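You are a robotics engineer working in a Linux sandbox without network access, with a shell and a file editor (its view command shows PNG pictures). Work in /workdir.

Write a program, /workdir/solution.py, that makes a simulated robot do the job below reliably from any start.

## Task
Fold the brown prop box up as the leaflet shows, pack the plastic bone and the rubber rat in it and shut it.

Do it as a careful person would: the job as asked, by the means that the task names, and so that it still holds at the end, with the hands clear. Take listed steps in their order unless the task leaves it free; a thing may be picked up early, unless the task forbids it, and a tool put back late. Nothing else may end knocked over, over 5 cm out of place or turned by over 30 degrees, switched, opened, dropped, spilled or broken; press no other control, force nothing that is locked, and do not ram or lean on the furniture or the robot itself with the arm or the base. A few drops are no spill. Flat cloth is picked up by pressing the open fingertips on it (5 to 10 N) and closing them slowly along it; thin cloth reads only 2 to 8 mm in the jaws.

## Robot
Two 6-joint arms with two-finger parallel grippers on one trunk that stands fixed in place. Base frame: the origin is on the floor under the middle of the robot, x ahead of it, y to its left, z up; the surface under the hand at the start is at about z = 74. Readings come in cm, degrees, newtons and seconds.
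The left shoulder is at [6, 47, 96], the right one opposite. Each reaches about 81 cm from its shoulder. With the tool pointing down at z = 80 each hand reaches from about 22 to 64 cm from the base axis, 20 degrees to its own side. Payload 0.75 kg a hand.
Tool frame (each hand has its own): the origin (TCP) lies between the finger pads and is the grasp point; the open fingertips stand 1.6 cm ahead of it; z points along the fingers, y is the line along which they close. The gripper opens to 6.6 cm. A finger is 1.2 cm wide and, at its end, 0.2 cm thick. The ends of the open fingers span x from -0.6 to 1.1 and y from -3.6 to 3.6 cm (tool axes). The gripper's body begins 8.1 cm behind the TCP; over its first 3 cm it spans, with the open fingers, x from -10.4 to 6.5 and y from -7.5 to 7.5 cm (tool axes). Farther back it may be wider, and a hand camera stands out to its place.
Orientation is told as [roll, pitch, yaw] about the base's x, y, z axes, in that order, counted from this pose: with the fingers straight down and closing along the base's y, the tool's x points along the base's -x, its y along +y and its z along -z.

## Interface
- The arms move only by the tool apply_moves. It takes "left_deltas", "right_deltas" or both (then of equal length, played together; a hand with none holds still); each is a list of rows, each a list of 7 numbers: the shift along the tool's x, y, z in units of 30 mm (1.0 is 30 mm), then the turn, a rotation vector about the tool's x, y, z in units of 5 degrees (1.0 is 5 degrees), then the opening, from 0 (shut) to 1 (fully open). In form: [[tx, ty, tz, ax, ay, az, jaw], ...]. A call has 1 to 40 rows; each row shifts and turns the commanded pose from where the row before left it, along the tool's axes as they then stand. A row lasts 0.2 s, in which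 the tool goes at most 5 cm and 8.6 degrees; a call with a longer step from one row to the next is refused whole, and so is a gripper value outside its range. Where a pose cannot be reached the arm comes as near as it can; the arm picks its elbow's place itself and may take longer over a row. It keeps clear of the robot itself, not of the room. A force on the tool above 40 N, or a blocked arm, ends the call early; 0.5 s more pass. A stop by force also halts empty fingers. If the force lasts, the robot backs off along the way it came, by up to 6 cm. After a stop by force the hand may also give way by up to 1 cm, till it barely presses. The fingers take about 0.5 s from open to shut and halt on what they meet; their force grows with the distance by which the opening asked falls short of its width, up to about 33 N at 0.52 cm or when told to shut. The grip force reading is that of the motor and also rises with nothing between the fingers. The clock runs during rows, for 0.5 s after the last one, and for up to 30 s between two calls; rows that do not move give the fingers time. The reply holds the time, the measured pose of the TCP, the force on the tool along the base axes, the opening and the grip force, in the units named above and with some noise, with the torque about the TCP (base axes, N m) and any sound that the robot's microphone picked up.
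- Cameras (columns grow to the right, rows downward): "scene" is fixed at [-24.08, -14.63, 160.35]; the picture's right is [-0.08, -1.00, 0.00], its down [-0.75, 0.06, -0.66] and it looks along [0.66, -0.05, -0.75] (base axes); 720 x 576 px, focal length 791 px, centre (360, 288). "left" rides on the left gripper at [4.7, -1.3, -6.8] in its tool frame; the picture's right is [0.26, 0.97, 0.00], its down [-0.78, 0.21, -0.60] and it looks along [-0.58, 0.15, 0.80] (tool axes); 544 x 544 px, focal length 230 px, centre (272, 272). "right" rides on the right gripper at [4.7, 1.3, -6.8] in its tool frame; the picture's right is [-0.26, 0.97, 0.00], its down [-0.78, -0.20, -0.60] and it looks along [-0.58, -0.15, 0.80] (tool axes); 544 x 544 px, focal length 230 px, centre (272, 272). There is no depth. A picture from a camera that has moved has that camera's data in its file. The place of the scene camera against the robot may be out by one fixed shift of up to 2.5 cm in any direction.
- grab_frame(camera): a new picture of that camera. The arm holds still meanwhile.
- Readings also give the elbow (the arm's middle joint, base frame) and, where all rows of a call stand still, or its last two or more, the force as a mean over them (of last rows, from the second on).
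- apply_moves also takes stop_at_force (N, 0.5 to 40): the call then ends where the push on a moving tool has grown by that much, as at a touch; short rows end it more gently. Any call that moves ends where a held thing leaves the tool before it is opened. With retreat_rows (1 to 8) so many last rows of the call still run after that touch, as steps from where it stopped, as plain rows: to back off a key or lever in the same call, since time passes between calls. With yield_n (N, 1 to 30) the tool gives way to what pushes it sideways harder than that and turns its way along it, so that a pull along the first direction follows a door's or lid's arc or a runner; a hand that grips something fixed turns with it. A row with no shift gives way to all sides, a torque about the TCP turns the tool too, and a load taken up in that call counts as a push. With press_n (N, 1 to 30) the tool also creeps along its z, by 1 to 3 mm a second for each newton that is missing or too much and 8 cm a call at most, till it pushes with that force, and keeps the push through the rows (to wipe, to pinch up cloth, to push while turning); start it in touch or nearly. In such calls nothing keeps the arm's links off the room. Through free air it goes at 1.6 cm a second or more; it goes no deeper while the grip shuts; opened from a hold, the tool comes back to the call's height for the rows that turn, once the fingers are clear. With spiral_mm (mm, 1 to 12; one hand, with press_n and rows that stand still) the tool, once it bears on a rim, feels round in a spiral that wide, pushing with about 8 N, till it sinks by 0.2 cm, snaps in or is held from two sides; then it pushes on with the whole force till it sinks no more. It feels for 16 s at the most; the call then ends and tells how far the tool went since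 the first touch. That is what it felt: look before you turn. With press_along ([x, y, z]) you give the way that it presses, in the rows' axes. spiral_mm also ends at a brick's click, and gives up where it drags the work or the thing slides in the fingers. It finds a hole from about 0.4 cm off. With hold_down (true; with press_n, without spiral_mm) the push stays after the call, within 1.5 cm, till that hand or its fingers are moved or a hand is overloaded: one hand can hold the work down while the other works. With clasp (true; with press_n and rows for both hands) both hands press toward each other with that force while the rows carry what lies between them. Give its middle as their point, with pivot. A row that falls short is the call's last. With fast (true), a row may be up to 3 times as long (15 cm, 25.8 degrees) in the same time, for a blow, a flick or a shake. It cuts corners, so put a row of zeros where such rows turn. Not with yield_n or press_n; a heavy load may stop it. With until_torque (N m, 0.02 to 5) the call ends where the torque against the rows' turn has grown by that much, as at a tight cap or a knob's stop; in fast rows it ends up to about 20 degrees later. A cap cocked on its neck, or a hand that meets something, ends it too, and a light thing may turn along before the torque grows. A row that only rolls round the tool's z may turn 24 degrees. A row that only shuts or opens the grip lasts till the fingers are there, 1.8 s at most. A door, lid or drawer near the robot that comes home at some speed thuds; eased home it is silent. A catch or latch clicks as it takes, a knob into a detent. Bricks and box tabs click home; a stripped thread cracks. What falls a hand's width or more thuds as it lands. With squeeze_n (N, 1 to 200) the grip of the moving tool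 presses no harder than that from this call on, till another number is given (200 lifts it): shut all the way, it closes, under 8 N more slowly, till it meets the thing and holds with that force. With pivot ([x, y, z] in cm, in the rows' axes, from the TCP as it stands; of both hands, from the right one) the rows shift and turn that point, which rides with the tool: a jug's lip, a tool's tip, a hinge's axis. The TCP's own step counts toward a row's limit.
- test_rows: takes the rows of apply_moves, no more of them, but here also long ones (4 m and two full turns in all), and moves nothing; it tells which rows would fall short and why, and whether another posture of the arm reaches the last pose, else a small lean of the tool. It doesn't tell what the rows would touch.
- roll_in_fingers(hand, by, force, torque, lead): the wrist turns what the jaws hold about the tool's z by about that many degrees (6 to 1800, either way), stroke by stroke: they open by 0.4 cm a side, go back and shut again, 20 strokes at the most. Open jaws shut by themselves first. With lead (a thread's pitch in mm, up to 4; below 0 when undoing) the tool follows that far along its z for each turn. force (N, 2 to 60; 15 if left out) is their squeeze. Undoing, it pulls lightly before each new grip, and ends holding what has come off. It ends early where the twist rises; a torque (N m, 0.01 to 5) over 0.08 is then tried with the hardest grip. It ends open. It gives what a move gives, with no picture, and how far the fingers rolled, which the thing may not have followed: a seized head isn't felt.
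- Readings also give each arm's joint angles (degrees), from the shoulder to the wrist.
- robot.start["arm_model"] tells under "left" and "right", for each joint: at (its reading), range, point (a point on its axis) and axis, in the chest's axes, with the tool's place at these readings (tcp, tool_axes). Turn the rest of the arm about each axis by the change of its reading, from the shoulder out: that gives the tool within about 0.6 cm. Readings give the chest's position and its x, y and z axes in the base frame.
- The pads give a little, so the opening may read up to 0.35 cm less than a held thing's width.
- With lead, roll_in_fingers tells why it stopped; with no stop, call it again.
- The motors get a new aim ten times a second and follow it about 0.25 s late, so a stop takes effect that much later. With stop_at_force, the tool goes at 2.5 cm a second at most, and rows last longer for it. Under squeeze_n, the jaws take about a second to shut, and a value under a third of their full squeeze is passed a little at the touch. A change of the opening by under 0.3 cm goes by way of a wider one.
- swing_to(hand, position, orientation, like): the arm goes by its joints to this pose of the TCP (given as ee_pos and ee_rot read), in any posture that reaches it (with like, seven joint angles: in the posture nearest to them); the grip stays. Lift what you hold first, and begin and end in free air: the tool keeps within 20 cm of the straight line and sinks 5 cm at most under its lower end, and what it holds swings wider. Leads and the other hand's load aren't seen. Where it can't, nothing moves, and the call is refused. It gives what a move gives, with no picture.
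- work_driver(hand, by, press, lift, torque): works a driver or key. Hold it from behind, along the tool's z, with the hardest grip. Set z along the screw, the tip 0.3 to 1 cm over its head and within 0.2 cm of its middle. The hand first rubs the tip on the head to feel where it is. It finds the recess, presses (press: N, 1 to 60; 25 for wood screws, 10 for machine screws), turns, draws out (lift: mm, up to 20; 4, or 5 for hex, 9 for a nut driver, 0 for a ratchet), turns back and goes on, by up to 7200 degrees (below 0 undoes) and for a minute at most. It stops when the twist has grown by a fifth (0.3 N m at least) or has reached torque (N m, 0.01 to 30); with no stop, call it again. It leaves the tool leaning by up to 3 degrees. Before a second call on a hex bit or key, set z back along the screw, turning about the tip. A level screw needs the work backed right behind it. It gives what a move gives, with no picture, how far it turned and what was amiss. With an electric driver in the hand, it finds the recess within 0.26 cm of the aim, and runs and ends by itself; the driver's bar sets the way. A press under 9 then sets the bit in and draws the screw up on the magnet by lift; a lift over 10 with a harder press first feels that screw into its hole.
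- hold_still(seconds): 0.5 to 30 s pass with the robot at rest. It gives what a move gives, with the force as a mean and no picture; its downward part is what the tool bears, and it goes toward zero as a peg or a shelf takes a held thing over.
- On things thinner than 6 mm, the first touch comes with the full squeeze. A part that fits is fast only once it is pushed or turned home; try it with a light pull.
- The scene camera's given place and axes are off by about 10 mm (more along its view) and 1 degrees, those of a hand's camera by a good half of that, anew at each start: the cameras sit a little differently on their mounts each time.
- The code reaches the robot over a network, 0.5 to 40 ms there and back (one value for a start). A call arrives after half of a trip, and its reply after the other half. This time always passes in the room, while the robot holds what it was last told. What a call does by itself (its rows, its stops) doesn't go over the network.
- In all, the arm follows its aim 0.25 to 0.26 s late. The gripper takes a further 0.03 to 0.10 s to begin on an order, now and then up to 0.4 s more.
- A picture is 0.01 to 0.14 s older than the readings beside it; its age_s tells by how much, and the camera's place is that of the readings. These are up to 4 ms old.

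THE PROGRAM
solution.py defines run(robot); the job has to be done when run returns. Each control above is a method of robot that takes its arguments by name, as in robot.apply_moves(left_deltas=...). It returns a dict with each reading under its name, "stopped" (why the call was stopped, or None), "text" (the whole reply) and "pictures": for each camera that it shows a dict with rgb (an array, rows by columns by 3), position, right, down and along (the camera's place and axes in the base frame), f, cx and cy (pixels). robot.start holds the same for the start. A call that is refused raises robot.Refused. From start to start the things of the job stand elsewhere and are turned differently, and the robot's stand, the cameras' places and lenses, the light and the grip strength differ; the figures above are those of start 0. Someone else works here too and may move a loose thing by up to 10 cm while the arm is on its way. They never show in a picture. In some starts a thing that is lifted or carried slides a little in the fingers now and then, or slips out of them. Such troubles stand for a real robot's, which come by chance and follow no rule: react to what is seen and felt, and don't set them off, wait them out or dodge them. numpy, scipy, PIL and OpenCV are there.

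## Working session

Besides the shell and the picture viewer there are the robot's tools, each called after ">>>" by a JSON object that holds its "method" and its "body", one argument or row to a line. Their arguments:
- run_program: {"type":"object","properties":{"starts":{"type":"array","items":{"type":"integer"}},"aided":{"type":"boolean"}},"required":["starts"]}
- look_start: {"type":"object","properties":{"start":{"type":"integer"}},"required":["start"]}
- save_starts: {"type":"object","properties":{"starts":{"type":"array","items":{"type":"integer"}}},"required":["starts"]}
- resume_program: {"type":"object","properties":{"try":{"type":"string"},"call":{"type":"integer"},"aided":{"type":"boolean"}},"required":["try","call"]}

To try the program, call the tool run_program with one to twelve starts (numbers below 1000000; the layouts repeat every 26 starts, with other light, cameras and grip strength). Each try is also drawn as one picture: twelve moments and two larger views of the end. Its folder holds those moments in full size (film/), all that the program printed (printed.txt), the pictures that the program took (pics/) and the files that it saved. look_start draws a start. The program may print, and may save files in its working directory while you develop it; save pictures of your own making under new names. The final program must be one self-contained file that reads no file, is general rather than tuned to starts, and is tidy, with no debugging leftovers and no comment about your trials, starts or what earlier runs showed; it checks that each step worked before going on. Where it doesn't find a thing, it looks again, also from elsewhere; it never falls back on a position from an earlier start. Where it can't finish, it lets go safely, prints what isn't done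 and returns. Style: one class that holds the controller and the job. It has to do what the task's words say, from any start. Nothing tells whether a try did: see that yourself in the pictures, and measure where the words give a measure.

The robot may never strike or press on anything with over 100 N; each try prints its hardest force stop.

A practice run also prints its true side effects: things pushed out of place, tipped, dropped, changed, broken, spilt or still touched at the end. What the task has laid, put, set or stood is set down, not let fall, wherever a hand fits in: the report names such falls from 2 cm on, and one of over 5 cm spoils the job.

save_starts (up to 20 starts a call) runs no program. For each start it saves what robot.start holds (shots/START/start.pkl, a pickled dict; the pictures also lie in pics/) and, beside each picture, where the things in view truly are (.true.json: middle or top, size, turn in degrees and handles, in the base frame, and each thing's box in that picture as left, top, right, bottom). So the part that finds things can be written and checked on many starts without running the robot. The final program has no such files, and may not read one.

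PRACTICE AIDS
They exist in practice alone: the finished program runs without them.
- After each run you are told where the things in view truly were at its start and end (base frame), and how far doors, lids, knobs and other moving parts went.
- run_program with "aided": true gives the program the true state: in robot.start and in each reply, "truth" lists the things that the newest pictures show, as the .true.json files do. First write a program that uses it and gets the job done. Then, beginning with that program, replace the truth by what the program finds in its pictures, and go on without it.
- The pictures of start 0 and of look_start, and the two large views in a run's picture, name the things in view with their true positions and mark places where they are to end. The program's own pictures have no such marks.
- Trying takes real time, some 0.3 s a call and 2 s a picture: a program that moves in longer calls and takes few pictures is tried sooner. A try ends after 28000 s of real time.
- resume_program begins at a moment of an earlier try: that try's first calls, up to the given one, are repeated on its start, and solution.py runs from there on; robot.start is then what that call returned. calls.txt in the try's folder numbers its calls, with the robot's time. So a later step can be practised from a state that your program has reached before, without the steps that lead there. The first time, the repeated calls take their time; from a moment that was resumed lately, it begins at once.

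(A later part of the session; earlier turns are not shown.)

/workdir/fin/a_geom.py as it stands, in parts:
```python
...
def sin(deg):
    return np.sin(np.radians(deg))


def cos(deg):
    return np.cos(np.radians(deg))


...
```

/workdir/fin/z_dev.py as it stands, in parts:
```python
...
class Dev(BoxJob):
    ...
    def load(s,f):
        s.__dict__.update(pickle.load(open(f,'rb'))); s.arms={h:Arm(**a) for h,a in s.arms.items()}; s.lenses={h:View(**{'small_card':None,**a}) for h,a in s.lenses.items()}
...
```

```bash
cd /workdir; awk '/== 14 /{f=1} f' runs/079_start13/log.txt | grep -v 'look l ok' | sed -E 's/ r\([^)]*\)//' | cut -c1-150 | head -120; cat fin/i_pack.py
```

```text
#574 == 14 packing the rubber rat t=1406 real=1831
#574  carry rubber rat 0.7 left (45,-6,290) (0.5,0.2,-0.9)
#574  carry rubber rat 0.7 left (45,-6,290) (0.5,0.2,-0.9)
#577   sight rubber rat True (54.6,13.1,162.0) (-0.7,1.0,2.0)
#577  carry rubber rat 0.7 left (46,-6,290) (0.5,0.2,-0.9)
#579     l (13.9,16.3,3.5) e(-0.2,0.6,-1.3) j6.6 w6.6 F(4,-6,-2) 
#580     l (15.8,16.0,2.8) e(0.5,-0.1,1.1) j6.6 w6.6 F(-12,15,6) 
#581     l (14.0,14.9,5.5) e(0.4,0.0,0.7) j6.6 w6.6 F(1,1,-9) 
#582     l (14.9,15.3,2.0) e(0.0,0.0,0.3) j6.6 w6.6 F(-13,19,6) 
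#583     l (15.1,15.1,1.2) e(0.3,-0.2,0.2) j0.0 w1.2 F(-13,19,5) 
#584     l (15.3,16.1,8.8) e(0.0,0.0,0.3) j0.0 w0.0 F(-1,2,-8) 
#585     l (15.3,16.1,10.1) e(0.1,0.0,0.1) j3.0 w3.0 F(0,1,-9) 
#587   sight rubber rat True (61.5,11.9,132.0) (-0.6,1.3,1.0)
#587  carry rubber rat -1.5 left (46,-6,290) (0.6,0.0,-0.8)
#587  carry rubber rat -1.5 left (46,-6,290) (0.6,0.0,-0.8)
#589   sight rubber rat True (61.5,11.9,132.0) (-0.6,1.3,1.0)
#589  carry rubber rat -1.5 left (46,-6,290) (0.6,0.0,-0.8)
#591     l (20.2,13.8,4.7) e(-0.1,0.0,0.0) j6.6 w6.6 F(4,-4,5) 
#592     l (21.8,13.6,1.8) e(0.0,-0.1,0.1) j6.6 w6.6 F(-15,17,7) 
#593     l (22.2,13.7,1.4) e(0.3,0.0,0.3) j0.0 w2.7 F(-9,12,7) 
#594   ! stopped in row 5 (left): the held thing left the tool (22.0,13.6,5.8)
#595     l (21.9,13.7,9.2) e(0.0,-0.1,0.6) j0.0 w0.0 F(1,-1,-9) 
#596     l (21.8,13.8,10.3) e(-0.1,0.1,0.3) j4.5 w4.5 F(6,-10,-8) 
#598   sight rubber rat True (61.8,11.9,150.0) (-0.9,1.3,5.0)
#598  carry rubber rat -1.5 left (46,-6,290) (0.6,0.0,-0.8)
#598  carry rubber rat -0.4 left (28,14,270) (0.7,0.1,-0.7)
#600   sight rubber rat True (62.1,11.9,144.0) (-0.6,1.3,-1.0)
#600  carry rubber rat -1.5 left (30,14,300) (0.6,-0.1,-0.8)
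#602     l (20.9,13.8,4.7) e(0.0,-0.1,0.0) j6.6 w6.6 F(4,-4,5) 
#603     l (22.5,13.5,1.8) e(0.0,-0.1,0.0) j6.6 w6.6 F(-15,17,6) 
#604     l (22.7,13.6,1.2) e(0.3,0.0,0.1) j0.0 w3.0 F(-10,10,6) 
#605     l (22.5,13.7,8.7) e(0.0,0.1,0.1) j0.0 w3.0 F(5,-5,-9) 
#606     l (-8.5,21.4,8.7) e(0.3,0.2,0.1) j0.0 w3.0 F(5,-12,-8) 
#607   ! left OUT: row 3 (row 3: the arm would meet the robot's body; short by 2.4 cm and 0.0 degrees) (-8.6,21.3,5.5)
#608   ! left OUT: row 1 (row 1: the arm would meet the robot's body; short by 3.9 cm and 1.0 degrees) (-8.6,21.3,5.5)
#608     l (-8.6,21.3,5.5) e(0.2,0.1,4.3) j0.0 w3.0 F(0,-2,5) 
#609   ! left OUT: row 1 (row 1: the arm would meet the robot's body; short by 1.5 cm and 0.0 degrees) (-8.6,21.3,5.5)
#610   ! left OUT: row 1 (row 1: the arm would meet the robot's body; short by 3.0 cm and 1.0 degrees) (-8.6,21.3,5.4)
#611   ! left OUT: row 1 (row 1: the arm would meet the robot's body; short by 4.2 cm and 1.0 degrees) (-8.6,21.4,5.4)
#612   ! left OUT: row 1 (row 1: the arm would meet the robot's body; short by 4.3 cm and 1.0 degrees) (-8.6,21.4,5.4)
#613   ! left OUT: row 1 (row 1: the arm would meet the robot's body; short by 4.4 cm and 1.0 degrees) (-8.6,21.4,5.4)
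#614   ! left OUT: row 1 (row 1: the arm would meet the robot's body; short by 4.3 cm and 1.0 degrees) (-8.7,21.6,5.3)
#615   ! left OUT: row 1 (row 1: the arm would meet the robot's body; short by 4.3 cm and 1.0 degrees) (-8.7,21.4,5.3)
#616   ! left OUT: row 1 (row 1: the arm would meet the robot's body; short by 2.4 cm and 1.0 degrees) (-8.7,21.4,5.3)
#617   ! left OUT: row 1 (row 1: the arm would meet the robot's body; short by 0.6 cm and 1.0 degrees) (-8.7,21.5,5.3)
#617     l (-8.7,21.5,5.3) e(0.1,0.3,-5.9) j6.6 w4.8 F(-1,-1,3) 
#619   sight rubber rat True (30.0,14.3,126.0) (-0.2,1.1,5.0)
#619  carry rubber rat 2.1 right (46,-6,110) (0.1,0.5,-0.8)
#619  carry rubber rat 2.1 right (46,-6,110) (0.1,0.5,-0.8)
#622   sight rubber rat True (30.6,13.7,114.0) (0.4,0.5,-7.0)
#622  carry rubber rat 1.9 right (45,-6,110) (0.1,0.5,-0.8)
#624     r (-8.1,19.4,4.5) e(0.3,-0.1,0.2) j6.6 w6.6 F(3,6,5) 
#625     r (-8.0,20.6,1.3) e(0.3,-0.2,0.1) j6.6 w6.6 F(-15,-21,7) 
#626     r (-8.2,21.0,1.1) e(0.1,0.2,0.3) j0.0 w3.3 F(-2,-3,6) 
#627     r (-8.5,20.7,8.3) e(-0.2,-0.1,-0.1) j0.0 w3.3 F(-1,-2,-10) 
#628     r (2.6,-1.2,8.4) e(0.0,0.1,0.1) j0.0 w3.3 F(16,9,-7) 
#629   look r ok 36:1.00 (42,-5,10)e(0.0,0.5,0.3) 
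#630     r (2.8,-1.3,1.5) e(0.2,0.0,0.2) j0.0 w3.3 F(-15,-8,8) 
#631     r (2.6,-1.4,11.4) e(0.0,-0.1,0.1) j6.6 w6.6 F(-2,-2,-9) 
#633   look r ok 129:0.90 (42,-5,10)e(0.1,0.3,0.1) 
#633   sight rubber rat False  
#633 == 15 packing the plastic bone t=1511 real=1949
#633  carry plastic bone 0.9 left (40,-7,470) (-0.1,0.3,-0.9)
#633  carry plastic bone 0.9 left (40,-7,470) (-0.1,0.3,-0.9)
#636   sight plastic bone True (39.7,13.7,120.0) (-0.2,0.3,0.0)
#636  carry plastic bone 0.9 left (40,-7,470) (-0.1,0.3,-0.9)
#638     l (1.1,18.7,3.7) e(-0.1,0.2,-0.1) j6.6 w6.6 F(-11,18,5) 
#639     l (0.7,19.2,0.4) e(-0.2,-0.1,-0.1) j6.6 w6.6 F(3,-4,6) 
#640     l (0.6,19.2,0.5) e(-0.3,-0.1,0.0) j0.0 w1.4 F(10,-17,-2) 
#641     l (0.8,19.3,8.0) e(-0.1,0.0,0.0) j0.0 w1.4 F(0,-2,-9) 
#642     l (-2.9,-1.1,8.0) e(-0.3,0.2,0.0) j0.0 w1.4 F(-5,12,3) 
#644     l (-2.9,-1.3,0.9) e(-0.3,0.0,0.0) j0.0 w1.4 F(-2,6,6) 
#645     l (-2.8,-1.2,10.9) e(-0.2,0.1,0.0) j6.6 w6.6 F(-1,0,-8) 
#647   sight plastic bone False  
#647 == 16 shutting the lid t=1544 real=1989
#647  drag (42,-5,10) -> (42,-16,6)
#650   look r ok 162:0.99 (42,-5,10)e(0.0,0.5,0.1) 
#652     r (-8.0,-2.1,9.0) e(0.2,-0.1,0.1) j4.0 w4.1 F(17,15,-3) ls=90 rs=90 lfe=90 rfe=90 lbe=84 rbe=86 fw=89 wt=93 iw=86 bw=28 llw=97 rlw=100 lf=86 
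#654     r (-8.1,-2.0,3.0) e(0.0,0.0,0.0) j4.0 w4.0 F(3,3,5)  B(-0.1,-0.5,-0.1)
#656     r (-8.4,-2.2,3.1) e(-0.3,-0.2,0.0) j0.0 w0.2 F(4,3,-3)  B(-0.3,-0.5,-1.1)
#658     r (-10.1,-12.1,3.2) e(0.1,-0.2,0.1) j0.0 w0.2 F(13,11,-2)  B(-2.0,-10.9,-4.1)
#660     r (-8.2,-2.1,10.0) e(-0.1,-0.1,0.1) j4.0 w4.0 F(3,1,-8)  B(-0.1,-0.4,0.0)
#662   look r BAD 118:0.67 122:0.44 (42,-16,6)e(0.1,0.4,0.0) ls=90~0/90 rs=90~0/90 lfe=89~2/90 rfe=87~2/90 lbe=82~2/84 rbe=84~1/86 fw=92~1/89 wt=91~2/
#664   look r ok 154:0.91 (42,-16,6)e(0.2,0.5,0.3) 
#666   look r ok 103:0.95 (42,-16,6)e(0.2,0.5,0.4) 
#668   look r ok 109:0.94 (42,-16,6)e(0.2,0.4,0.4) 
#672     l (-5.2,9.4,5.2) e(-0.2,-0.2,0.0) j1.1 w1.2 F(-7,13,7)  B(-0.2,-0.4,-0.5)
#674     l (-5.2,8.4,5.2) e(-0.2,0.0,0.1) j1.1 w1.2 F(-6,14,8)  B(-0.1,-0.5,-0.5)
#676     l (-5.1,8.5,4.6) e(-0.1,0.0,-0.2) j0.7 w1.1 F(6,-9,20)  B(-0.2,-0.6,-0.5)
#678   look r ok 139:0.95 (42,-16,7)e(0.0,0.6,0.7) 
#681     r (2.9,-26.3,5.7) e(0.4,-0.1,0.3) j0.0 w0.0 F(14,-8,-10)  B(-0.2,-0.4,-0.7)
#683     r (2.5,-7.0,19.3) e(0.0,0.0,-0.2) j0.0 w0.0 F(17,-2,-7) lbe=89 rbe=89 bw=88 l=10 B(-0.2,-0.4,-0.7)
#685     r (2.4,-1.9,16.1) e(-0.1,-0.1,-0.1) j0.0 w0.0 F(-13,-4,5) l=32 B(-0.2,-0.4,-0.7)
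#687     r (2.6,0.7,15.6) e(0.1,-0.1,-0.3) j6.6 w6.6 F(2,-2,-9) l=45 B(-0.2,-0.4,-0.7)
#689     r (2.4,2.9,12.8) e(-0.1,-0.1,-0.3) j6.6 w6.6 F(-14,-11,0) l=52 B(-0.2,-0.4,-0.7)
#691     r (2.5,2.6,9.4) e(0.0,-0.4,-0.1) j6.6 w6.6 F(-13,-9,2) bw=85 l=71 lf=111 B(-0.2,-0.4,-0.7)
#693     r (2.6,3.3,7.3) e(0.1,-0.5,-0.1) j6.6 w6.6 F(-15,-14,3) l=79 B(-0.2,-0.4,-0.7)
#695     r (2.6,3.8,6.1) e(0.1,-0.5,-0.1) j6.6 w6.6 F(-17,-15,5) bw=90 B(-0.2,-0.4,-0.7)
#697     l (-5.2,15.3,10.6) e(-0.2,-0.2,0.0) j1.1 w1.1 F(7,-14,-9)  B(-0.2,-0.3,-0.7)
#699     r (2.6,4.9,6.6) e(0.1,-0.3,0.2) j6.6 w6.6 F(16,15,1) lf=116 B(-0.1,0.6,-0.7)
#700   ! stopped in row 6 (right): F at 51 N  (3.6,4.9,10.1)
#702     r (2.5,5.3,5.6) e(0.0,-0.3,0.0) j6.6 w6.5 F(-3,-3,20) l=93 llw=101 lf=106 B(0.2,1.1,-0.7)
#705     r (2.5,5.1,19.7) e(0.0,0.1,-0.3) j6.6 w6.6 F(-1,0,-9) bw=51 l=56 llw=98 lf=88 B(0.1,1.1,0.3)
#708   look r ok 93:0.79 93:0.79 (42,-14,7)e(0.1,0.5,0.1) bw=87~1/51 l=89~1/56
#708   look r ok 113:0.83 (42,-14,7)e(0.1,0.5,0.2) bw=85~2/51 l=91~2/56 lf=65~3/88
#708   look r ok 80:0.98 (42,-14,7)e(0.1,0.5,0.0) bw=50~2/51 l=58~2/56 lf=53~31/88
#708   look r ok 80:0.98 (42,-14,7)e(0.1,0.5,0.0) bw=50~2/51 l=57~2/56 lf=51~30/88
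#710   look r ok 89:0.97 (42,-14,7)e(0.1,0.5,0.0) lf=88~1/88
#714     l (-5.0,9.6,5.2) e(0.0,-0.1,0.0) j1.1 w1.1 F(-6,12,7)  B(-0.2,-0.5,-0.2)
#716     l (-4.8,8.3,5.2) e(0.2,0.0,0.1) j1.1 w1.1 F(-7,13,7)  B(-0.2,-0.6,-0.2)
#718     l (-5.1,8.5,4.6) e(-0.1,0.1,-0.2) j0.7 w1.1 F(6,-9,19)  B(-0.2,-0.6,-0.2)
#720   look r ok 122:0.81 132:0.90 (42,-14,7)e(0.1,0.5,0.1) ls=90~0/90 rs=89~0/90 lfe=85~1/90 rfe=85~1/90 lbe=90~2/87 rbe=90~3/87 fw=91~0/89 wt=91~2/9
#723     r (2.4,-11.4,17.8) e(-0.1,0.2,0.2) j0.0 w0.0 F(12,-2,-7)  B(-0.2,-0.4,-0.1)
#724   ! stopped in row 12 (right): F at 40 N  (6.6,0.9,15.7)
#726   ! stopped in row 3 (right): F at 40 N  (6.6,0.9,15.4)
#728   ! stopped in row 3 (right): F at 40 N  (6.6,1.1,15.1)
#730     r (6.6,1.1,15.1) e(4.1,-3.1,3.8) j0.0 w0.0 F(-1,0,0) lbe=114 rbe=109 bw=69 l=60 llw=106 rlw=107 B(3.0,2.2,24.9)
#731   ! stopped in row 6 (right): F at 57 N  (6.8,1.3,14.9)
#733   ! stopped in row 3 (right): F at 58 N  (6.9,1.5,14.6)
#735   ! stopped in row 3 (right): F at 53 N  (6.9,1.7,14.3)

    # ------------------------------------------------------------ the bone and the rat

    def sight(self, name, shot, middle, half):
        """Look for a loose thing in a shot and note where it is."""
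        view = self.view(shot)
        score, pose = find_item(view, name, middle, half) if view else (0, None)
        if score > ITEM_SEEN:
            self.items[name] = pose
        return score > ITEM_SEEN

    def find_thing(self, name):
        """Search for a loose thing: where it last was, then all over the table, with either hand's camera."""
        places = [pose[:2] for pose in [self.items.pop(name, None)] if pose is not None] + [vec(38, 12), vec(56, 14), vec(46, -12)]
        for height, place, hand in product((14, 22), places, HANDS):
            origin, frame = self.frame()
            postures = [q for _, q in self.overviews(hand, (place - origin[:2]) @ frame[:2, :2], (height,))]
            if postures:
                self.park(HANDS[hand == 'left'])
                self.swing(hand, min(postures, key=lambda q: abs(q[3:] - [0, 80, 90 * (height > 14)]).sum()), OPEN)
                if self.sight(name, self.shoot(hand), place, 22):
                    return
        raise Stuck(f'the {name} is nowhere to be seen')

    def in_the_way(self, name):
        """Points on the raised card and on the other things, in the base frame."""
        origin, frame = self.frame()
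        others = [pose for other, pose in self.items.items() if other != name] + [self.from_box(pose) for pose in self.packed.values()]
        bodies = [np.c_[item_points(pose) + side * polar(pose[2] + 90), [TABLE_Z + 2] * 5] for pose in others for side in (-1.2, 1.2)]
        return cKDTree(np.vstack([origin + raised_card(self.state[STATE['folds']]) @ frame.T, *bodies]))

    def from_box(self, pose):
        origin, frame = self.frame()
        return vec(*(origin[:2] + frame[:2, :2] @ pose[:2]), pose[2] + self.state[STATE['box']][2])

    def plan_carry(self, name, spots, merits, hands=HANDS):
        """The best way to take a thing to one of some spots: its margin, the hand, the spot and the hand's poses."""
        twists = np.repeat([0, -20, 20], 2)
        picks, obstacles, plans = self.items[name] + np.outer(twists + [0, 180] * 3, [0, 0, 1]), self.in_the_way(name), []
        for hand in hands if len(spots) else ():
            role = grasp_role(hand)
            margin = np.minimum(self.role_margins(role, picks, obstacles)[:, None], self.role_margins(role, spots, obstacles))
            spin = wrap(spots[:, 2] - picks[:, 2:])
            worth = np.minimum(margin, 2) + role.merits + (merits - .003 * abs(spin) - .02 * abs(twists)[:, None])[..., None]
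            for i, j, k in zip(*np.unravel_index(np.argsort(-worth, None)[:60], worth.shape)):
                path = picks[i] + np.linspace(0, 1, 7)[:, None] * vec(*(spots[j] - picks[i])[:2], spin[i, j])
                ways = [role.means[k].raised(7.5).carried(*box_frame(pose)) for pose in path]
                margins, q = self.arm_margin(hand, np.array([w.tcp for w in ways]), np.array([w.R for w in ways]), 3, 59.5)
                if margins.min() > min(0, margin[i, j, k]) - .5 and abs(np.diff(q, axis=0)).max() < 60:
                    plans.append((worth[i, j, k], margin[i, j, k], hand, path[-1], [self.in_box(w) for w in ways]))
                    break
        return max(plans, key=lambda plan: plan[0])[1:] if plans else (-9, None, None, None)

    def inspect(self, hand, way):
        """A shot of the place of a grasp, with the hand turned about as for the grasp."""
        choices = list(product((0, 15, -15, 30, -30), (11, 15, 19)))
        ways = [viewing(way.p[:2], way.R @ about(1, tilt), height, .28) for tilt, height in choices]
        costs = [abs(tilt) / 30 + height / 8 + 15 * max(0, w.R[2] @ [-.3, 0, .95] + .8) for (tilt, height), w in zip(choices, ways)]
        self.travel(hand, ways[np.argmin(costs - 4 * np.minimum(self.in_the_clear(hand, ways), 0))])
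        return self.shoot(hand)

    def pick_up(self, hand, pick):
        """Come down round a thing, a little to one side if a finger lands on it, and shut the fingers."""
        closing, fingers = pick.R[:, 1], pick.R[:, 2]
        self.travel(hand, pick.raised(7.5, jaw=OPEN))
        for aside in (0, 1, -1):
            grasp = pick.shifted(-aside * np.copysign(1, closing[2]) * closing * [1, 1, 0], jaw=OPEN)
            around = grasp.raised(1.6 * abs(closing[2]))
            self.move(hand, around.shifted(UP - 2.5 * fingers))
            self.move(hand, around, step=1)
            if self.here(hand, measured=True).p[2] < around.p[2] + .8:
                break
        self.move(hand, replace(grasp, jaw=0, rows=4), replace(grasp, jaw=0, rows=4), squeeze_n=16, learn=False)

    def carry(self, name, destinations, floor=0.):
        """Take a thing to the best of the spots that `destinations` gives, and note where it ends up.  False if none can be reached."""
        for _ in range(4):
            margin, hand, spot, ways = self.plan_carry(name, *destinations())
            if margin < -4:
                return False
            if hand not in self.studied:
                self.study(hand, 7)
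                continue
            self.park(HANDS[hand == 'left'])
            before = self.items[name]
            if not self.sight(name, self.inspect(hand, ways[0]), before[:2], 14):
                self.find_thing(name)
            if np.linalg.norm((self.items[name] - before)[:2]) < 3:
                break
        margin, hand, spot, ways = self.plan_carry(name, *destinations(), hands=[hand])
        if margin < -4:
            return False
        place = ways[-1].raised(floor - 7.4)
        self.pick_up(hand, ways[0].raised(-7.5))
        wide = min(self.width(hand) + 1.8, 5.4)
        for leg in (ways[:1], ways[1:], [place.raised(2), place]):
            if .7 < self.width(hand) < 5:
                if floor and leg[-1] is place:
                    self.look(hand, slack=0)
                self.move(hand, *(replace(way, jaw=0) for way in leg), step=3)
        if not .7 < self.width(hand) < 5:
            here = self.here(hand)
            self.move(hand, replace(here, jaw=wide, rows=3), here.raised(max(1, 10 - here.p[2]), jaw=wide))
            self.items[name] = self.from_box(vec(*here.p[:2], 0))
            self.find_thing(name)
            return True
        self.items[name] = self.from_box(vec(*place.p[:2], spot[2] - self.state[STATE['box']][2]))
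        self.move(hand, replace(place, jaw=0, rows=2), replace(place, jaw=wide, rows=4), place.raised(7, jaw=wide), place.raised(10, jaw=OPEN))
        self.disturbed(.3, 1)
        shot = self.inspect(hand, place)
        if floor:
            self.update(shot)
        self.sight(name, shot, self.items[name][:2], 6)
        return True

    def swept(self, route):
        """For each step of a route, the zones that it and the way there need, each with a pose of the box."""
        last = self.state[STATE['box']]
        for name, pose in route.items():
            step = self.steps[name]
            yield [(step.zone, pose)] + [(step.footprint, between) for between in np.linspace(last, pose, 6) if (pose != last).any()]
            last = pose

    def resting_places(self, name, route, least=-9):
        """Spots on the table where a thing stays out of the way for as long as possible, and their merits."""
        spots = np.array(list(product(range(26, 68, 2), range(-44, 36, 2), range(0, 180, 30))), float)
        points = spots[:, None, :2] + np.arange(-4, 4.1, 2)[:, None] * polar(spots[:, 2]).T[:, None]
        gap, gaps = np.minimum(2 * floor_plan(self.table, points) - 5, 2 * floor_plan(self.room, points) - 9).min(1), []
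        for pose in (pose for other, pose in self.items.items() if other != name):
            gap = np.minimum(gap, 2 * cKDTree(item_points(pose)).query(points)[0].min(1) - 10)
        for stage in self.swept(route):
            for zone, pose in stage:
                hopeful = gap > -2
                gap[hopeful] = np.minimum(gap[hopeful], self.item_gap(zone, pose, points[hopeful]))
            gaps.append(np.minimum(gap, 5))
        stretch = np.min([np.linalg.norm(spots[:, :2] - SHOULDER[hand][:2], axis=1) + 6 * (hand == 'right') for hand in HANDS], 0)
        merits = .6 * np.mean(gaps, 0) + 2 * np.minimum(gaps[0] - 1.5, 0) - .08 * stretch
        best = [i for i in np.argsort(-merits)[:80] if gaps[0][i] > least]
        return np.vstack([spots[best], spots[best] + [0, 0, 180]]), np.tile(merits[best], 2)

    def clear_way(self, route):
        """Move aside a thing that lies in the way of a route's first step.  True if one was handled."""
        for name, pose in self.items.items():
            gap = min(self.item_gap(*needed, item_points(pose)) for needed in next(self.swept(route)))
            if self.moves[name] < 5 and gap < .5 and self.carry(name, partial(self.resting_places, name, route, gap + 1)):
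                self.moves[name] += 1
                return True
        return False

    def slots(self):
        """Spots in the tray, clear of the wings and the flap that are to come down into it and of what is packed."""
        spots = np.array([(x, -1.3, yaw + half) for x in (-3.2, -2.6, 2.6, 3.2) for yaw in (80, 90, 100) for half in (0, 180)])
        gaps = np.array([min([tray_margin(spot)] + [cKDTree(item_points(pose)).query(item_points(spot))[0].min() - 4.4
                                                    for pose in self.packed.values()]) for spot in spots])
        return np.array([self.from_box(spot) for spot in spots]), np.minimum(gaps, 1) + 3 * np.minimum(gaps, 0)

    def pack(self, name):
        for attempt in range(6):
            margin = self.plan_carry(name, *self.slots())[0]
            if margin < -4 and attempt == 1:
                self.drag(self.route('back wall')['back wall'])
            elif margin < .3 and attempt in (0, 2):
                self.carry(name, partial(self.resting_places, name, self.route('lid')))
                continue
            self.carry(name, self.slots, floor=.3)
            origin, frame = self.frame()
            pose = vec(*((self.items[name][:2] - origin[:2]) @ frame[:2, :2]), self.items[name][2] - self.state[STATE['box']][2])
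            if tray_margin(pose) > -.8:
                self.packed[name] = pose
                del self.items[name]
                return
        raise Stuck(f'the {name} cannot be put in the box')
```

```bash
cd /workdir; awk '/^#735/{f=1} f' runs/079_start13/log.txt | grep -v 'look l ok' | grep -v '! stopped' | sed -E 's/ r\([^)]*\)//' | cut -c1-170 | head -60; python3 - <<'E'
import pickle,numpy as np,glob
for s in (13,4,8,18,19,36,40):
    fs=sorted(glob.glob(f'runs/079_start{s}/shot*.pkl'),key=lambda f:int(f.split('shot')[1][:-4]))
    st=sorted(int(f.split('state')[1][:-4]) for f in glob.glob(f'runs/079_start{s}/state*.pkl'))[-1]
    for f in fs:
        n=int(f.split('shot')[1][:-4])
        if n>st+2:
            T=pickle.load(open(f,'rb'))['T']; b=T['brown prop box']; a=np.radians(b['yaw']+180); R=np.array([[np.cos(a),-np.sin(a)],[np.sin(a),np.cos(a)]])
            print(s,n,[(k,np.round((np.subtract(T[k]['centre'],b['centre'])[:2])@R,1).tolist(),round(T[k]['centre'][2],1),round((T[k]['yaw']-b['yaw'])%180)) for k in ('rubber rat','plastic bone')]); break
E
grep -h "sight" runs/079_start{4,8,18,19,36,40}/log.txt | grep -c False;  for s in 4 8 18 19 36 40; do awk '/== 14 /{f=1} f' runs/079_start$s/log.txt | grep -E 'sight|== |left the tool'| cut -c1-80 | tr '\n' '|' | sed -E 's/ +/ /g; s/rubber |plastic |sight //g'; echo; done
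```

```text
#737     r (6.9,1.7,14.3) e(4.4,-2.1,5.7) j0.0 w0.0 F(2,0,0) rbe=114 bw=72 llw=110 rlw=111 B(3.3,2.5,26.9)
#739     r (2.9,0.2,15.2) e(0.4,-0.6,-0.7) j6.6 w6.6 F(2,-6,-6) lbe=120 rbe=117 bw=75 B(2.6,1.5,19.9)
#741     r (2.2,3.2,12.8) e(-0.3,0.2,-0.3) j6.6 w6.6 F(-13,-11,1) lbe=112 rbe=89 bw=82 llw=113 rlw=101 lf=102 B(2.6,1.5,19.9)
#743     r (2.0,3.8,10.3) e(-0.5,0.8,0.9) j6.6 w6.6 F(-14,-4,11) lbe=94 l=67 lf=121 B(2.6,1.5,19.9)
#745     r (1.6,4.8,7.7) e(-0.9,1.0,0.3) j6.6 w6.6 F(-18,-6,13) lbe=89 bw=86 l=78 B(2.5,1.4,19.9)
#747     r (2.7,3.7,6.2) e(0.2,-0.7,0.0) j6.6 w6.6 F(-12,-11,10) l=88 B(3.6,0.2,15.9)
#749     l (-4.9,15.5,10.7) e(0.1,0.0,0.1) j1.1 w1.1 F(7,-13,-10) lf=118 B(3.7,0.0,14.9)
#751     r (2.9,4.2,7.0) e(0.4,-0.9,0.5) j6.6 w6.6 F(11,11,13) bw=90 l=77 B(3.9,0.0,13.9)
#753     r (2.6,5.3,5.7) e(0.1,-0.3,0.1) j6.6 w6.6 F(1,2,9) l=92 lf=88 B(4.5,0.7,10.9)
#756     r (2.6,4.9,19.3) e(0.1,-0.1,-0.7) j6.6 w6.6 F(-3,-1,-10) bw=87 B(4.5,0.6,10.9)
#759   look r ok 187:0.85 (47,-14,18)e(0.2,-0.2,0.1) l=91~1/90 llw=98~2/113
#759   look r ok 190:0.82 96:0.48 (47,-14,18)e(0.2,-0.2,0.1) bw=86~1/87 l=91~1/90 llw=98~2/113 lf=65~1/89
#759   look r BAD 84:0.37 176:0.76 (42,-14,7)e(-4.4,-1.1,-10.9) bw=45~14/87 l=55~14/90 llw=98~2/113 lf=60~35/89
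#759   look r BAD 40:0.26 25:0.13 (42,-14,7)e(-4.4,-1.1,-10.9) bw=25~10/87 l=20~12/90 llw=98~2/113 lf=60~35/89
#760 == END t=1758 real=2316 True ['rubber rat', 'plastic bone']
13 650 [('rubber rat', [2.1, -1.6], 75.6, 107), ('plastic bone', [-2.8, -1.3], 75.5, 100)]
4 562 [('rubber rat', [2.5, -2.5], 75.6, 97), ('plastic bone', [-2.5, -1.1], 75.5, 100)]
8 602 [('rubber rat', [3.7, -1.3], 75.4, 76), ('plastic bone', [-3.1, -1.1], 75.5, 79)]
18 538 [('rubber rat', [3.6, -0.8], 75.6, 74), ('plastic bone', [-3.3, -1.4], 75.5, 80)]
19 674 [('rubber rat', [-3.7, -1.9], 75.6, 80), ('plastic bone', [3.4, -1.1], 75.5, 90)]
36 514 [('rubber rat', [-3.0, -2.0], 75.6, 115), ('plastic bone', [2.6, -0.9], 75.5, 100)]
40 621 [('rubber rat', [-3.0, -0.4], 75.6, 122), ('plastic bone', [3.3, -1.2], 75.5, 89)]
10
#523 == 14 packing the rat t=1289 real=1812|#526 rat True (54.3,8.6,174.0) (-0.4,-0.1,-1.0)|#533 rat True (57.6,13.1,150.0) (-0.3,0.1,-3.0)|#535 rat True (57.6,13.1,156.0) (-0.3,0.1,3.0)|#546 rat True (43.4,-8.8,102.0) (0.8,0.0,-1.0)|#546 == 15 packing the bone t=1332 real=1860|#548 bone True (44.3,16.0,0.0) (0.7,-0.6,-2.0)|#559 bone True (37.9,-9.2,102.0) (0.4,-1.2,-4.0)|#559 == 16 shutting the lid t=1357 real=1891|#604 == END t=1442 real=2055 True ['rat', 'bone']|
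#555 == 14 packing the rat t=1342 real=1868|#558 rat True (53.1,9.2,0.0) (0.2,-0.5,1.0)|#563 ! stopped in row 5 (left): the held thing left the tool (23.2,13.0,8.2)|#567 rat False |#570 rat True (55.5,14.6,156.0) (1.2,-0.4,-7.0)|#573 rat False |#575 rat True (54.9,15.2,162.0) (0.6,0.2,-1.0)|#586 rat False |#586 == 15 packing the bone t=1403 real=1939|#588 bone True (42.3,16.3,0.0) (0.4,0.4,-1.0)|#599 bone False |#599 == 16 shutting the lid t=1429 real=1977|#656 == END t=1530 real=2154 True ['rat', 'bone']|
#506 == 14 packing the rat t=1284 real=1808|#509 rat True (54.9,20.0,174.0) (0.8,0.1,6.0)|#511 rat True (54.9,19.7,174.0) (0.8,-0.2,6.0)|#522 rat True (45.5,-6.8,84.0) (0.2,0.2,7.0)|#522 == 15 packing the bone t=1313 real=1845|#524 bone True (44.0,17.7,120.0) (0.5,0.6,1.0)|#535 bone False |#535 == 16 shutting the lid t=1340 real=1881|#592 == END t=1448 real=2070 True ['rat', 'bone']|
#643 == 14 packing the rat t=1582 real=2078|#646 rat True (26.0,-43.4,78.0) (0.6,0.3,-1.0)|#657 rat False |#657 == 15 packing the bone t=1612 real=2110|#660 bone True (43.7,10.0,0.0) (0.0,0.1,-1.0)|#671 bone True (45.6,-9.3,96.0) (0.1,-0.6,-1.0)|#671 == 16 shutting the lid t=1643 real=2144|#728 == END t=1746 real=2305 True ['rat', 'bone']|
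#474 == 14 packing the rat t=1165 real=1566|#477 rat True (52.5,7.1,48.0) (-0.3,0.2,-5.0)|#488 rat False |#488 == 15 packing the bone t=1192 real=1598|#491 bone True (62.3,-20.0,0.0) (0.9,-0.1,0.0)|#502 bone True (42.8,-9.4,102.0) (0.5,-0.3,0.0)|#502 == 16 shutting the lid t=1219 real=1629|#556 == END t=1319 real=1789 True ['rat', 'bone']|
#567 == 14 packing the rat t=1360 real=1941|#570 rat True (54.9,9.5,66.0) (1.5,0.1,-2.0)|#581 rat False |#581 == 15 packing the bone t=1388 real=1980|#583 bone True (42.0,12.0,150.0) (0.9,-0.2,-1.0)|#593 bone True (30.0,13.7,150.0) (1.0,-0.3,0.0)|#596 bone True (29.7,14.0,150.0) (0.7,0.0,0.0)|#607 bone False |#607 == 16 shutting the lid t=1435 real=2042|#663 == END t=1530 real=2206 True ['rat', 'bone']|
```

View /workdir/runs/079_start13/film.png

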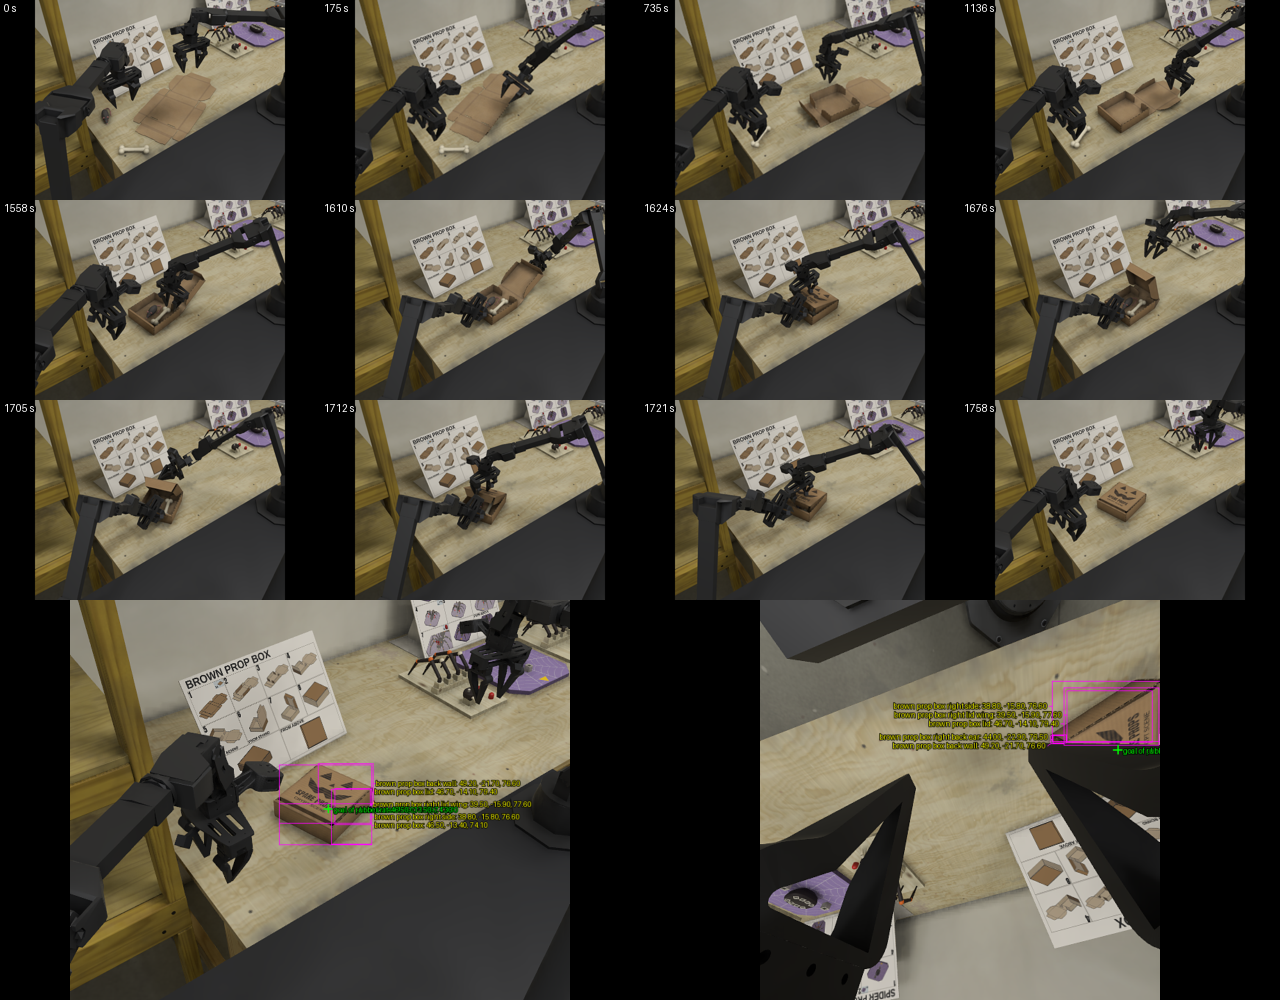

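```bash
cd /workdir; for s in 4 8 18 19 36 40; do echo "== $s" $(awk '/== 16 /{f=1} f' runs/079_start$s/log.txt | grep -oE 'llw=[0-9]+ rlw=[0-9]+ lf=[0-9]+' | head -1); awk '/== 16 /{f=1} f' runs/079_start$s/log.txt | grep -E '^#[0-9]+ +(r \(|!)' | tail -9 | sed -E 's/ r\([^)]*\)//; s/ j[0-9.]+ w[0-9.]+//; s/^#[0-9]+ +r//; s/ B\(.*//' | cut -c1-100; done; for s in 13 4 8 18 19 36 40; do echo $s $(awk '/== 12 /{f=1} /== 13 /{f=0} f' runs/079_start$s/log.txt | grep -E 'stroke|overbend|lf=' | sed -E 's/.*(stroke [0-9]+).*peak ([0-9A-Za-z]+).*/\1:\2/; s/.*(lf=[^ ]+).*/\1/; s/#[0-9]+ +//'); done
```

```text
== 4 llw=94 rlw=100 lf=80
 (2.2,3.0,12.0) e(-0.3,-0.3,-1.3) F(-12,-11,1) l=57 lf=83
 (2.4,2.7,8.8) e(-0.1,-0.3,-0.7) F(-13,-10,3) bw=85 l=73 lf=119
 (2.4,3.2,6.7) e(-0.1,-0.6,-0.7) F(-15,-14,4) l=82
 (2.4,3.6,5.7) e(-0.1,-0.8,-0.5) F(-19,-19,8) bw=90
 (2.8,4.2,6.7) e(0.3,-1.0,0.3) F(15,17,8) l=78
#594   ! stopped in row 5 (right): F at 50 N  (3.9,4.4,10.5)
#595   ! stopped in row 4 (right): F at 55 N  (3.7,5.1,9.7)
 (2.6,5.3,5.6) e(0.1,-0.3,0.0) F(9,7,21) l=92 lf=90
 (2.6,5.0,20.2) e(0.1,0.0,0.2) F(-1,2,-8) lf=87
== 8 llw=94 rlw=100 lf=58
 (2.4,-1.9,15.9) e(-0.1,0.0,-0.2) F(-12,-8,4) bw=90 l=31
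 (2.4,1.7,16.5) e(-0.1,0.0,-0.3) F(0,-3,-9) l=45
 (2.4,3.9,13.6) e(-0.1,-0.1,-0.2) F(-12,-13,0) l=52
 (2.5,3.1,9.6) e(0.0,0.1,0.1) F(-12,-9,2) bw=85 l=72 lf=107
 (2.5,3.8,7.3) e(0.0,-0.1,0.0) F(-14,-12,2) l=81
 (2.5,4.0,6.0) e(0.0,-0.3,-0.2) F(-14,-18,4) l=86 lf=104
 (2.5,4.7,6.0) e(0.0,-0.5,-0.4) F(15,19,-4) 
 (2.5,5.1,5.7) e(0.0,-0.5,0.1) F(10,11,5) bw=90 l=93 lf=87
 (2.4,4.8,20.3) e(-0.1,-0.2,0.3) F(0,0,-10) 
== 18 llw=98 rlw=100 lf=66
 (2.2,-1.7,16.9) e(-0.3,0.1,0.8) F(-12,-7,4) l=31
 (2.2,1.4,17.0) e(-0.3,-0.1,0.6) F(0,-3,-11) l=42
 (2.5,3.9,14.6) e(0.0,0.2,0.9) F(-14,-14,-1) l=49
 (2.7,3.1,10.3) e(0.2,0.1,0.9) F(-14,-14,1) bw=84 l=68 lf=91
 (2.8,3.9,8.1) e(0.3,0.1,0.7) F(-16,-15,2) l=76
 (2.8,4.3,6.7) e(0.3,-0.1,0.5) F(-14,-21,3) bw=87 l=82
 (2.5,5.3,6.5) e(0.0,0.2,0.0) F(16,20,-4) l=85
 (2.5,5.6,5.6) e(0.0,0.0,0.0) F(0,0,0) l=94 lf=86
 (2.6,5.1,20.5) e(0.1,0.1,0.5) F(1,2,-8) 
== 19 llw=93 rlw=102 lf=63
 (2.4,-1.3,16.0) e(-0.1,0.5,-0.1) F(4,-2,6) l=34
 (2.3,1.6,16.6) e(-0.2,0.2,0.1) F(-2,-3,-9) l=44
 (2.4,4.0,13.7) e(-0.1,0.3,0.1) F(-15,-10,-1) l=52
 (2.9,3.0,9.7) e(0.4,0.0,0.3) F(-14,-9,1) bw=85 l=71 lf=106
 (2.9,3.7,7.5) e(0.4,-0.1,0.2) F(-15,-9,2) l=79
 (2.9,4.0,6.4) e(0.4,-0.3,0.2) F(-13,-13,2) bw=88 l=83 lf=103
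 (2.6,5.3,6.5) e(0.1,0.1,0.1) F(14,11,-4) 
 (2.4,5.6,5.7) e(-0.1,0.0,0.1) F(12,8,3) l=94 lf=86
 (2.4,5.1,20.3) e(-0.1,0.1,0.3) F(-2,0,-10) 
== 36 llw=97 rlw=101 lf=60
 (2.6,-1.4,16.1) e(0.1,0.5,-0.1) F(-13,-7,4) l=34
 (2.4,2.1,16.6) e(-0.1,0.4,-0.2) F(0,-2,-9) l=47
 (2.4,4.1,13.5) e(-0.1,0.1,-0.4) F(-13,-12,0) l=53
 (2.8,3.0,9.4) e(0.3,0.0,-0.1) F(-13,-12,1) bw=85 l=72 lf=103
 (2.8,3.7,7.3) e(0.3,-0.2,-0.1) F(-13,-12,3) l=80
 (2.8,4.1,6.0) e(0.3,-0.3,-0.2) F(-14,-15,3) bw=88 l=84 lf=100
 (2.6,4.9,6.1) e(0.1,-0.2,-0.3) F(15,17,-4) l=87
 (2.6,5.5,5.8) e(0.1,-0.1,0.2) F(6,8,5) l=92 lf=88
 (2.2,5.0,20.2) e(-0.3,0.0,0.2) F(-2,0,-9) l=95 lf=85
== 40 llw=94 rlw=100 lf=61
 (2.1,-1.5,16.4) e(-0.4,0.4,0.2) F(-3,-3,6) l=33
 (2.4,1.6,17.0) e(-0.1,0.0,0.3) F(0,-1,-8) l=43
 (2.5,4.0,14.1) e(0.0,0.2,0.3) F(-15,-9,0) l=51
 (2.7,2.9,9.9) e(0.2,-0.1,0.4) F(-13,-7,1) bw=84 l=70 lf=102
 (2.7,3.7,7.7) e(0.2,-0.1,0.3) F(-14,-9,2) l=78
 (2.7,4.2,6.3) e(0.2,-0.1,0.1) F(-13,-12,3) bw=88 l=82 lf=98
 (2.4,5.2,6.4) e(-0.1,0.1,0.0) F(14,10,-4) l=85
 (2.3,5.5,5.7) e(-0.2,-0.1,0.1) F(8,5,4) l=94 lf=86
 (2.4,4.9,20.4) e(-0.1,-0.1,0.4) F(0,1,-9) 
13 stroke 0:55 lf=18~2/25 lf=19~2/25 stroke 19:72 lf=52~2/57 stroke 52:114 lf=84~1/88
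4 stroke -1 sq0 (-1,0) 12 -1 peak 58 slid-2.0 lf=20~3/26 lf=21~2/26 stroke 21:None lf=48~1/54 stroke 49:114 lf=76~1/80
8 stroke 0:54 lf=19~4/26 lf=21~2/26 stroke 21:82 lf=59~1/64
18 stroke -0 sq2 (1,0) 12 1 peak None slid-1.4 lf=9~3/13 stroke 10:66 lf=25~2/30 lf=25~2/30 stroke 25:114 lf=66~1/70
19 stroke -0 sq0 (1,0) 12 1 peak None slid-0.5 lf=7~3/12 stroke 8:66 lf=33~2/37 stroke 33:114 lf=63~1/67
36 stroke -0 sq2 (-1,0) 12 -1 peak 52 slid-2.1 lf=21~3/23 stroke 21:81 lf=58~2/63
40 stroke -0 sq0 (1,0) 12 1 peak None slid-0.7 lf=5~3/8 stroke 6:63 lf=29~2/36 lf=30~1/36 stroke 30:114 lf=65~2/66
```

```bash
cd /workdir; cat > t51.py <<'E'
import glob,re,collections
st=collections.defaultdict(lambda:[0,0])
for d in sorted(glob.glob('runs/079_start*')):
    stage=None
    for l in open(d+'/log.txt'):
        m=re.search(r'== (\d+) ',l)
        if m: stage=int(m.group(1))
        m=re.search(r'stroke (-?\d+) sq(\d) .* peak (\S+)',l)
        if m and int(m.group(1))<14 and stage!=8:
            k=('side' if stage<4 else 'wing' if stage<12 else 'flap',int(m.group(2))); st[k][0]+=m.group(3)!='None'; st[k][1]+=1
for k in sorted(st): print(k,st[k])
E
python3 t51.py; grep -h "SETBACK\|FAIL" runs/079_start{4,8,13,18,19,36,40}/log.txt; for s in 4 8 13 18 19 36 40; do echo $s $(grep -oE '== [0-9]+ .* t=[0-9]+' runs/079_start$s/log.txt | sed -E 's/== ([0-9]+) .* t=([0-9]+)/\1:\2/'); done
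```

```text
('flap', 0) [3, 5]
('flap', 1) [3, 3]
('flap', 2) [1, 2]
('side', 0) [4, 11]
('side', 1) [7, 12]
('side', 2) [8, 13]
('side', 3) [1, 1]
('wing', 0) [3, 9]
('wing', 1) [3, 7]
('wing', 2) [2, 9]
('wing', 3) [0, 1]
('wing', 4) [1, 1]
#404 == SETBACK raising the right lid wing the right hand cannot reach its work
4 0:0 1:32 2:59 3:179 4:358 5:428 6:507 7:586 8:639 9:784 10:925 11:1087 12:1172 13:1250 14:1289 15:1332 16:1357
8 0:0 1:29 2:70 3:226 4:350 5:404 6:457 7:557 8:611 9:865 10:1006 11:1137 12:1254 13:1306 14:1342 15:1403 16:1429
13 0:0 1:28 2:70 3:218 4:352 5:404 6:477 7:529 8:584 9:698 10:872 11:1016 11:1036 12:1292 13:1368 14:1406 15:1511 16:1544
18 0:0 1:29 2:66 3:224 4:370 5:428 6:486 7:556 8:610 9:725 10:892 11:1056 12:1161 13:1243 14:1284 15:1313 16:1340
19 0:0 1:29 2:72 3:208 4:362 5:429 6:500 7:556 8:612 9:766 10:932 11:1248 12:1409 13:1496 14:1582 15:1612 16:1643
36 0:0 1:32 2:72 3:182 4:295 5:347 6:398 7:468 8:524 9:665 10:813 11:954 12:1070 13:1122 14:1165 15:1192 16:1219
40 0:0 1:30 2:75 3:221 4:444 5:512 6:564 7:616 8:670 9:800 10:973 11:1112 12:1236 13:1321 14:1360 15:1388 16:1435
```

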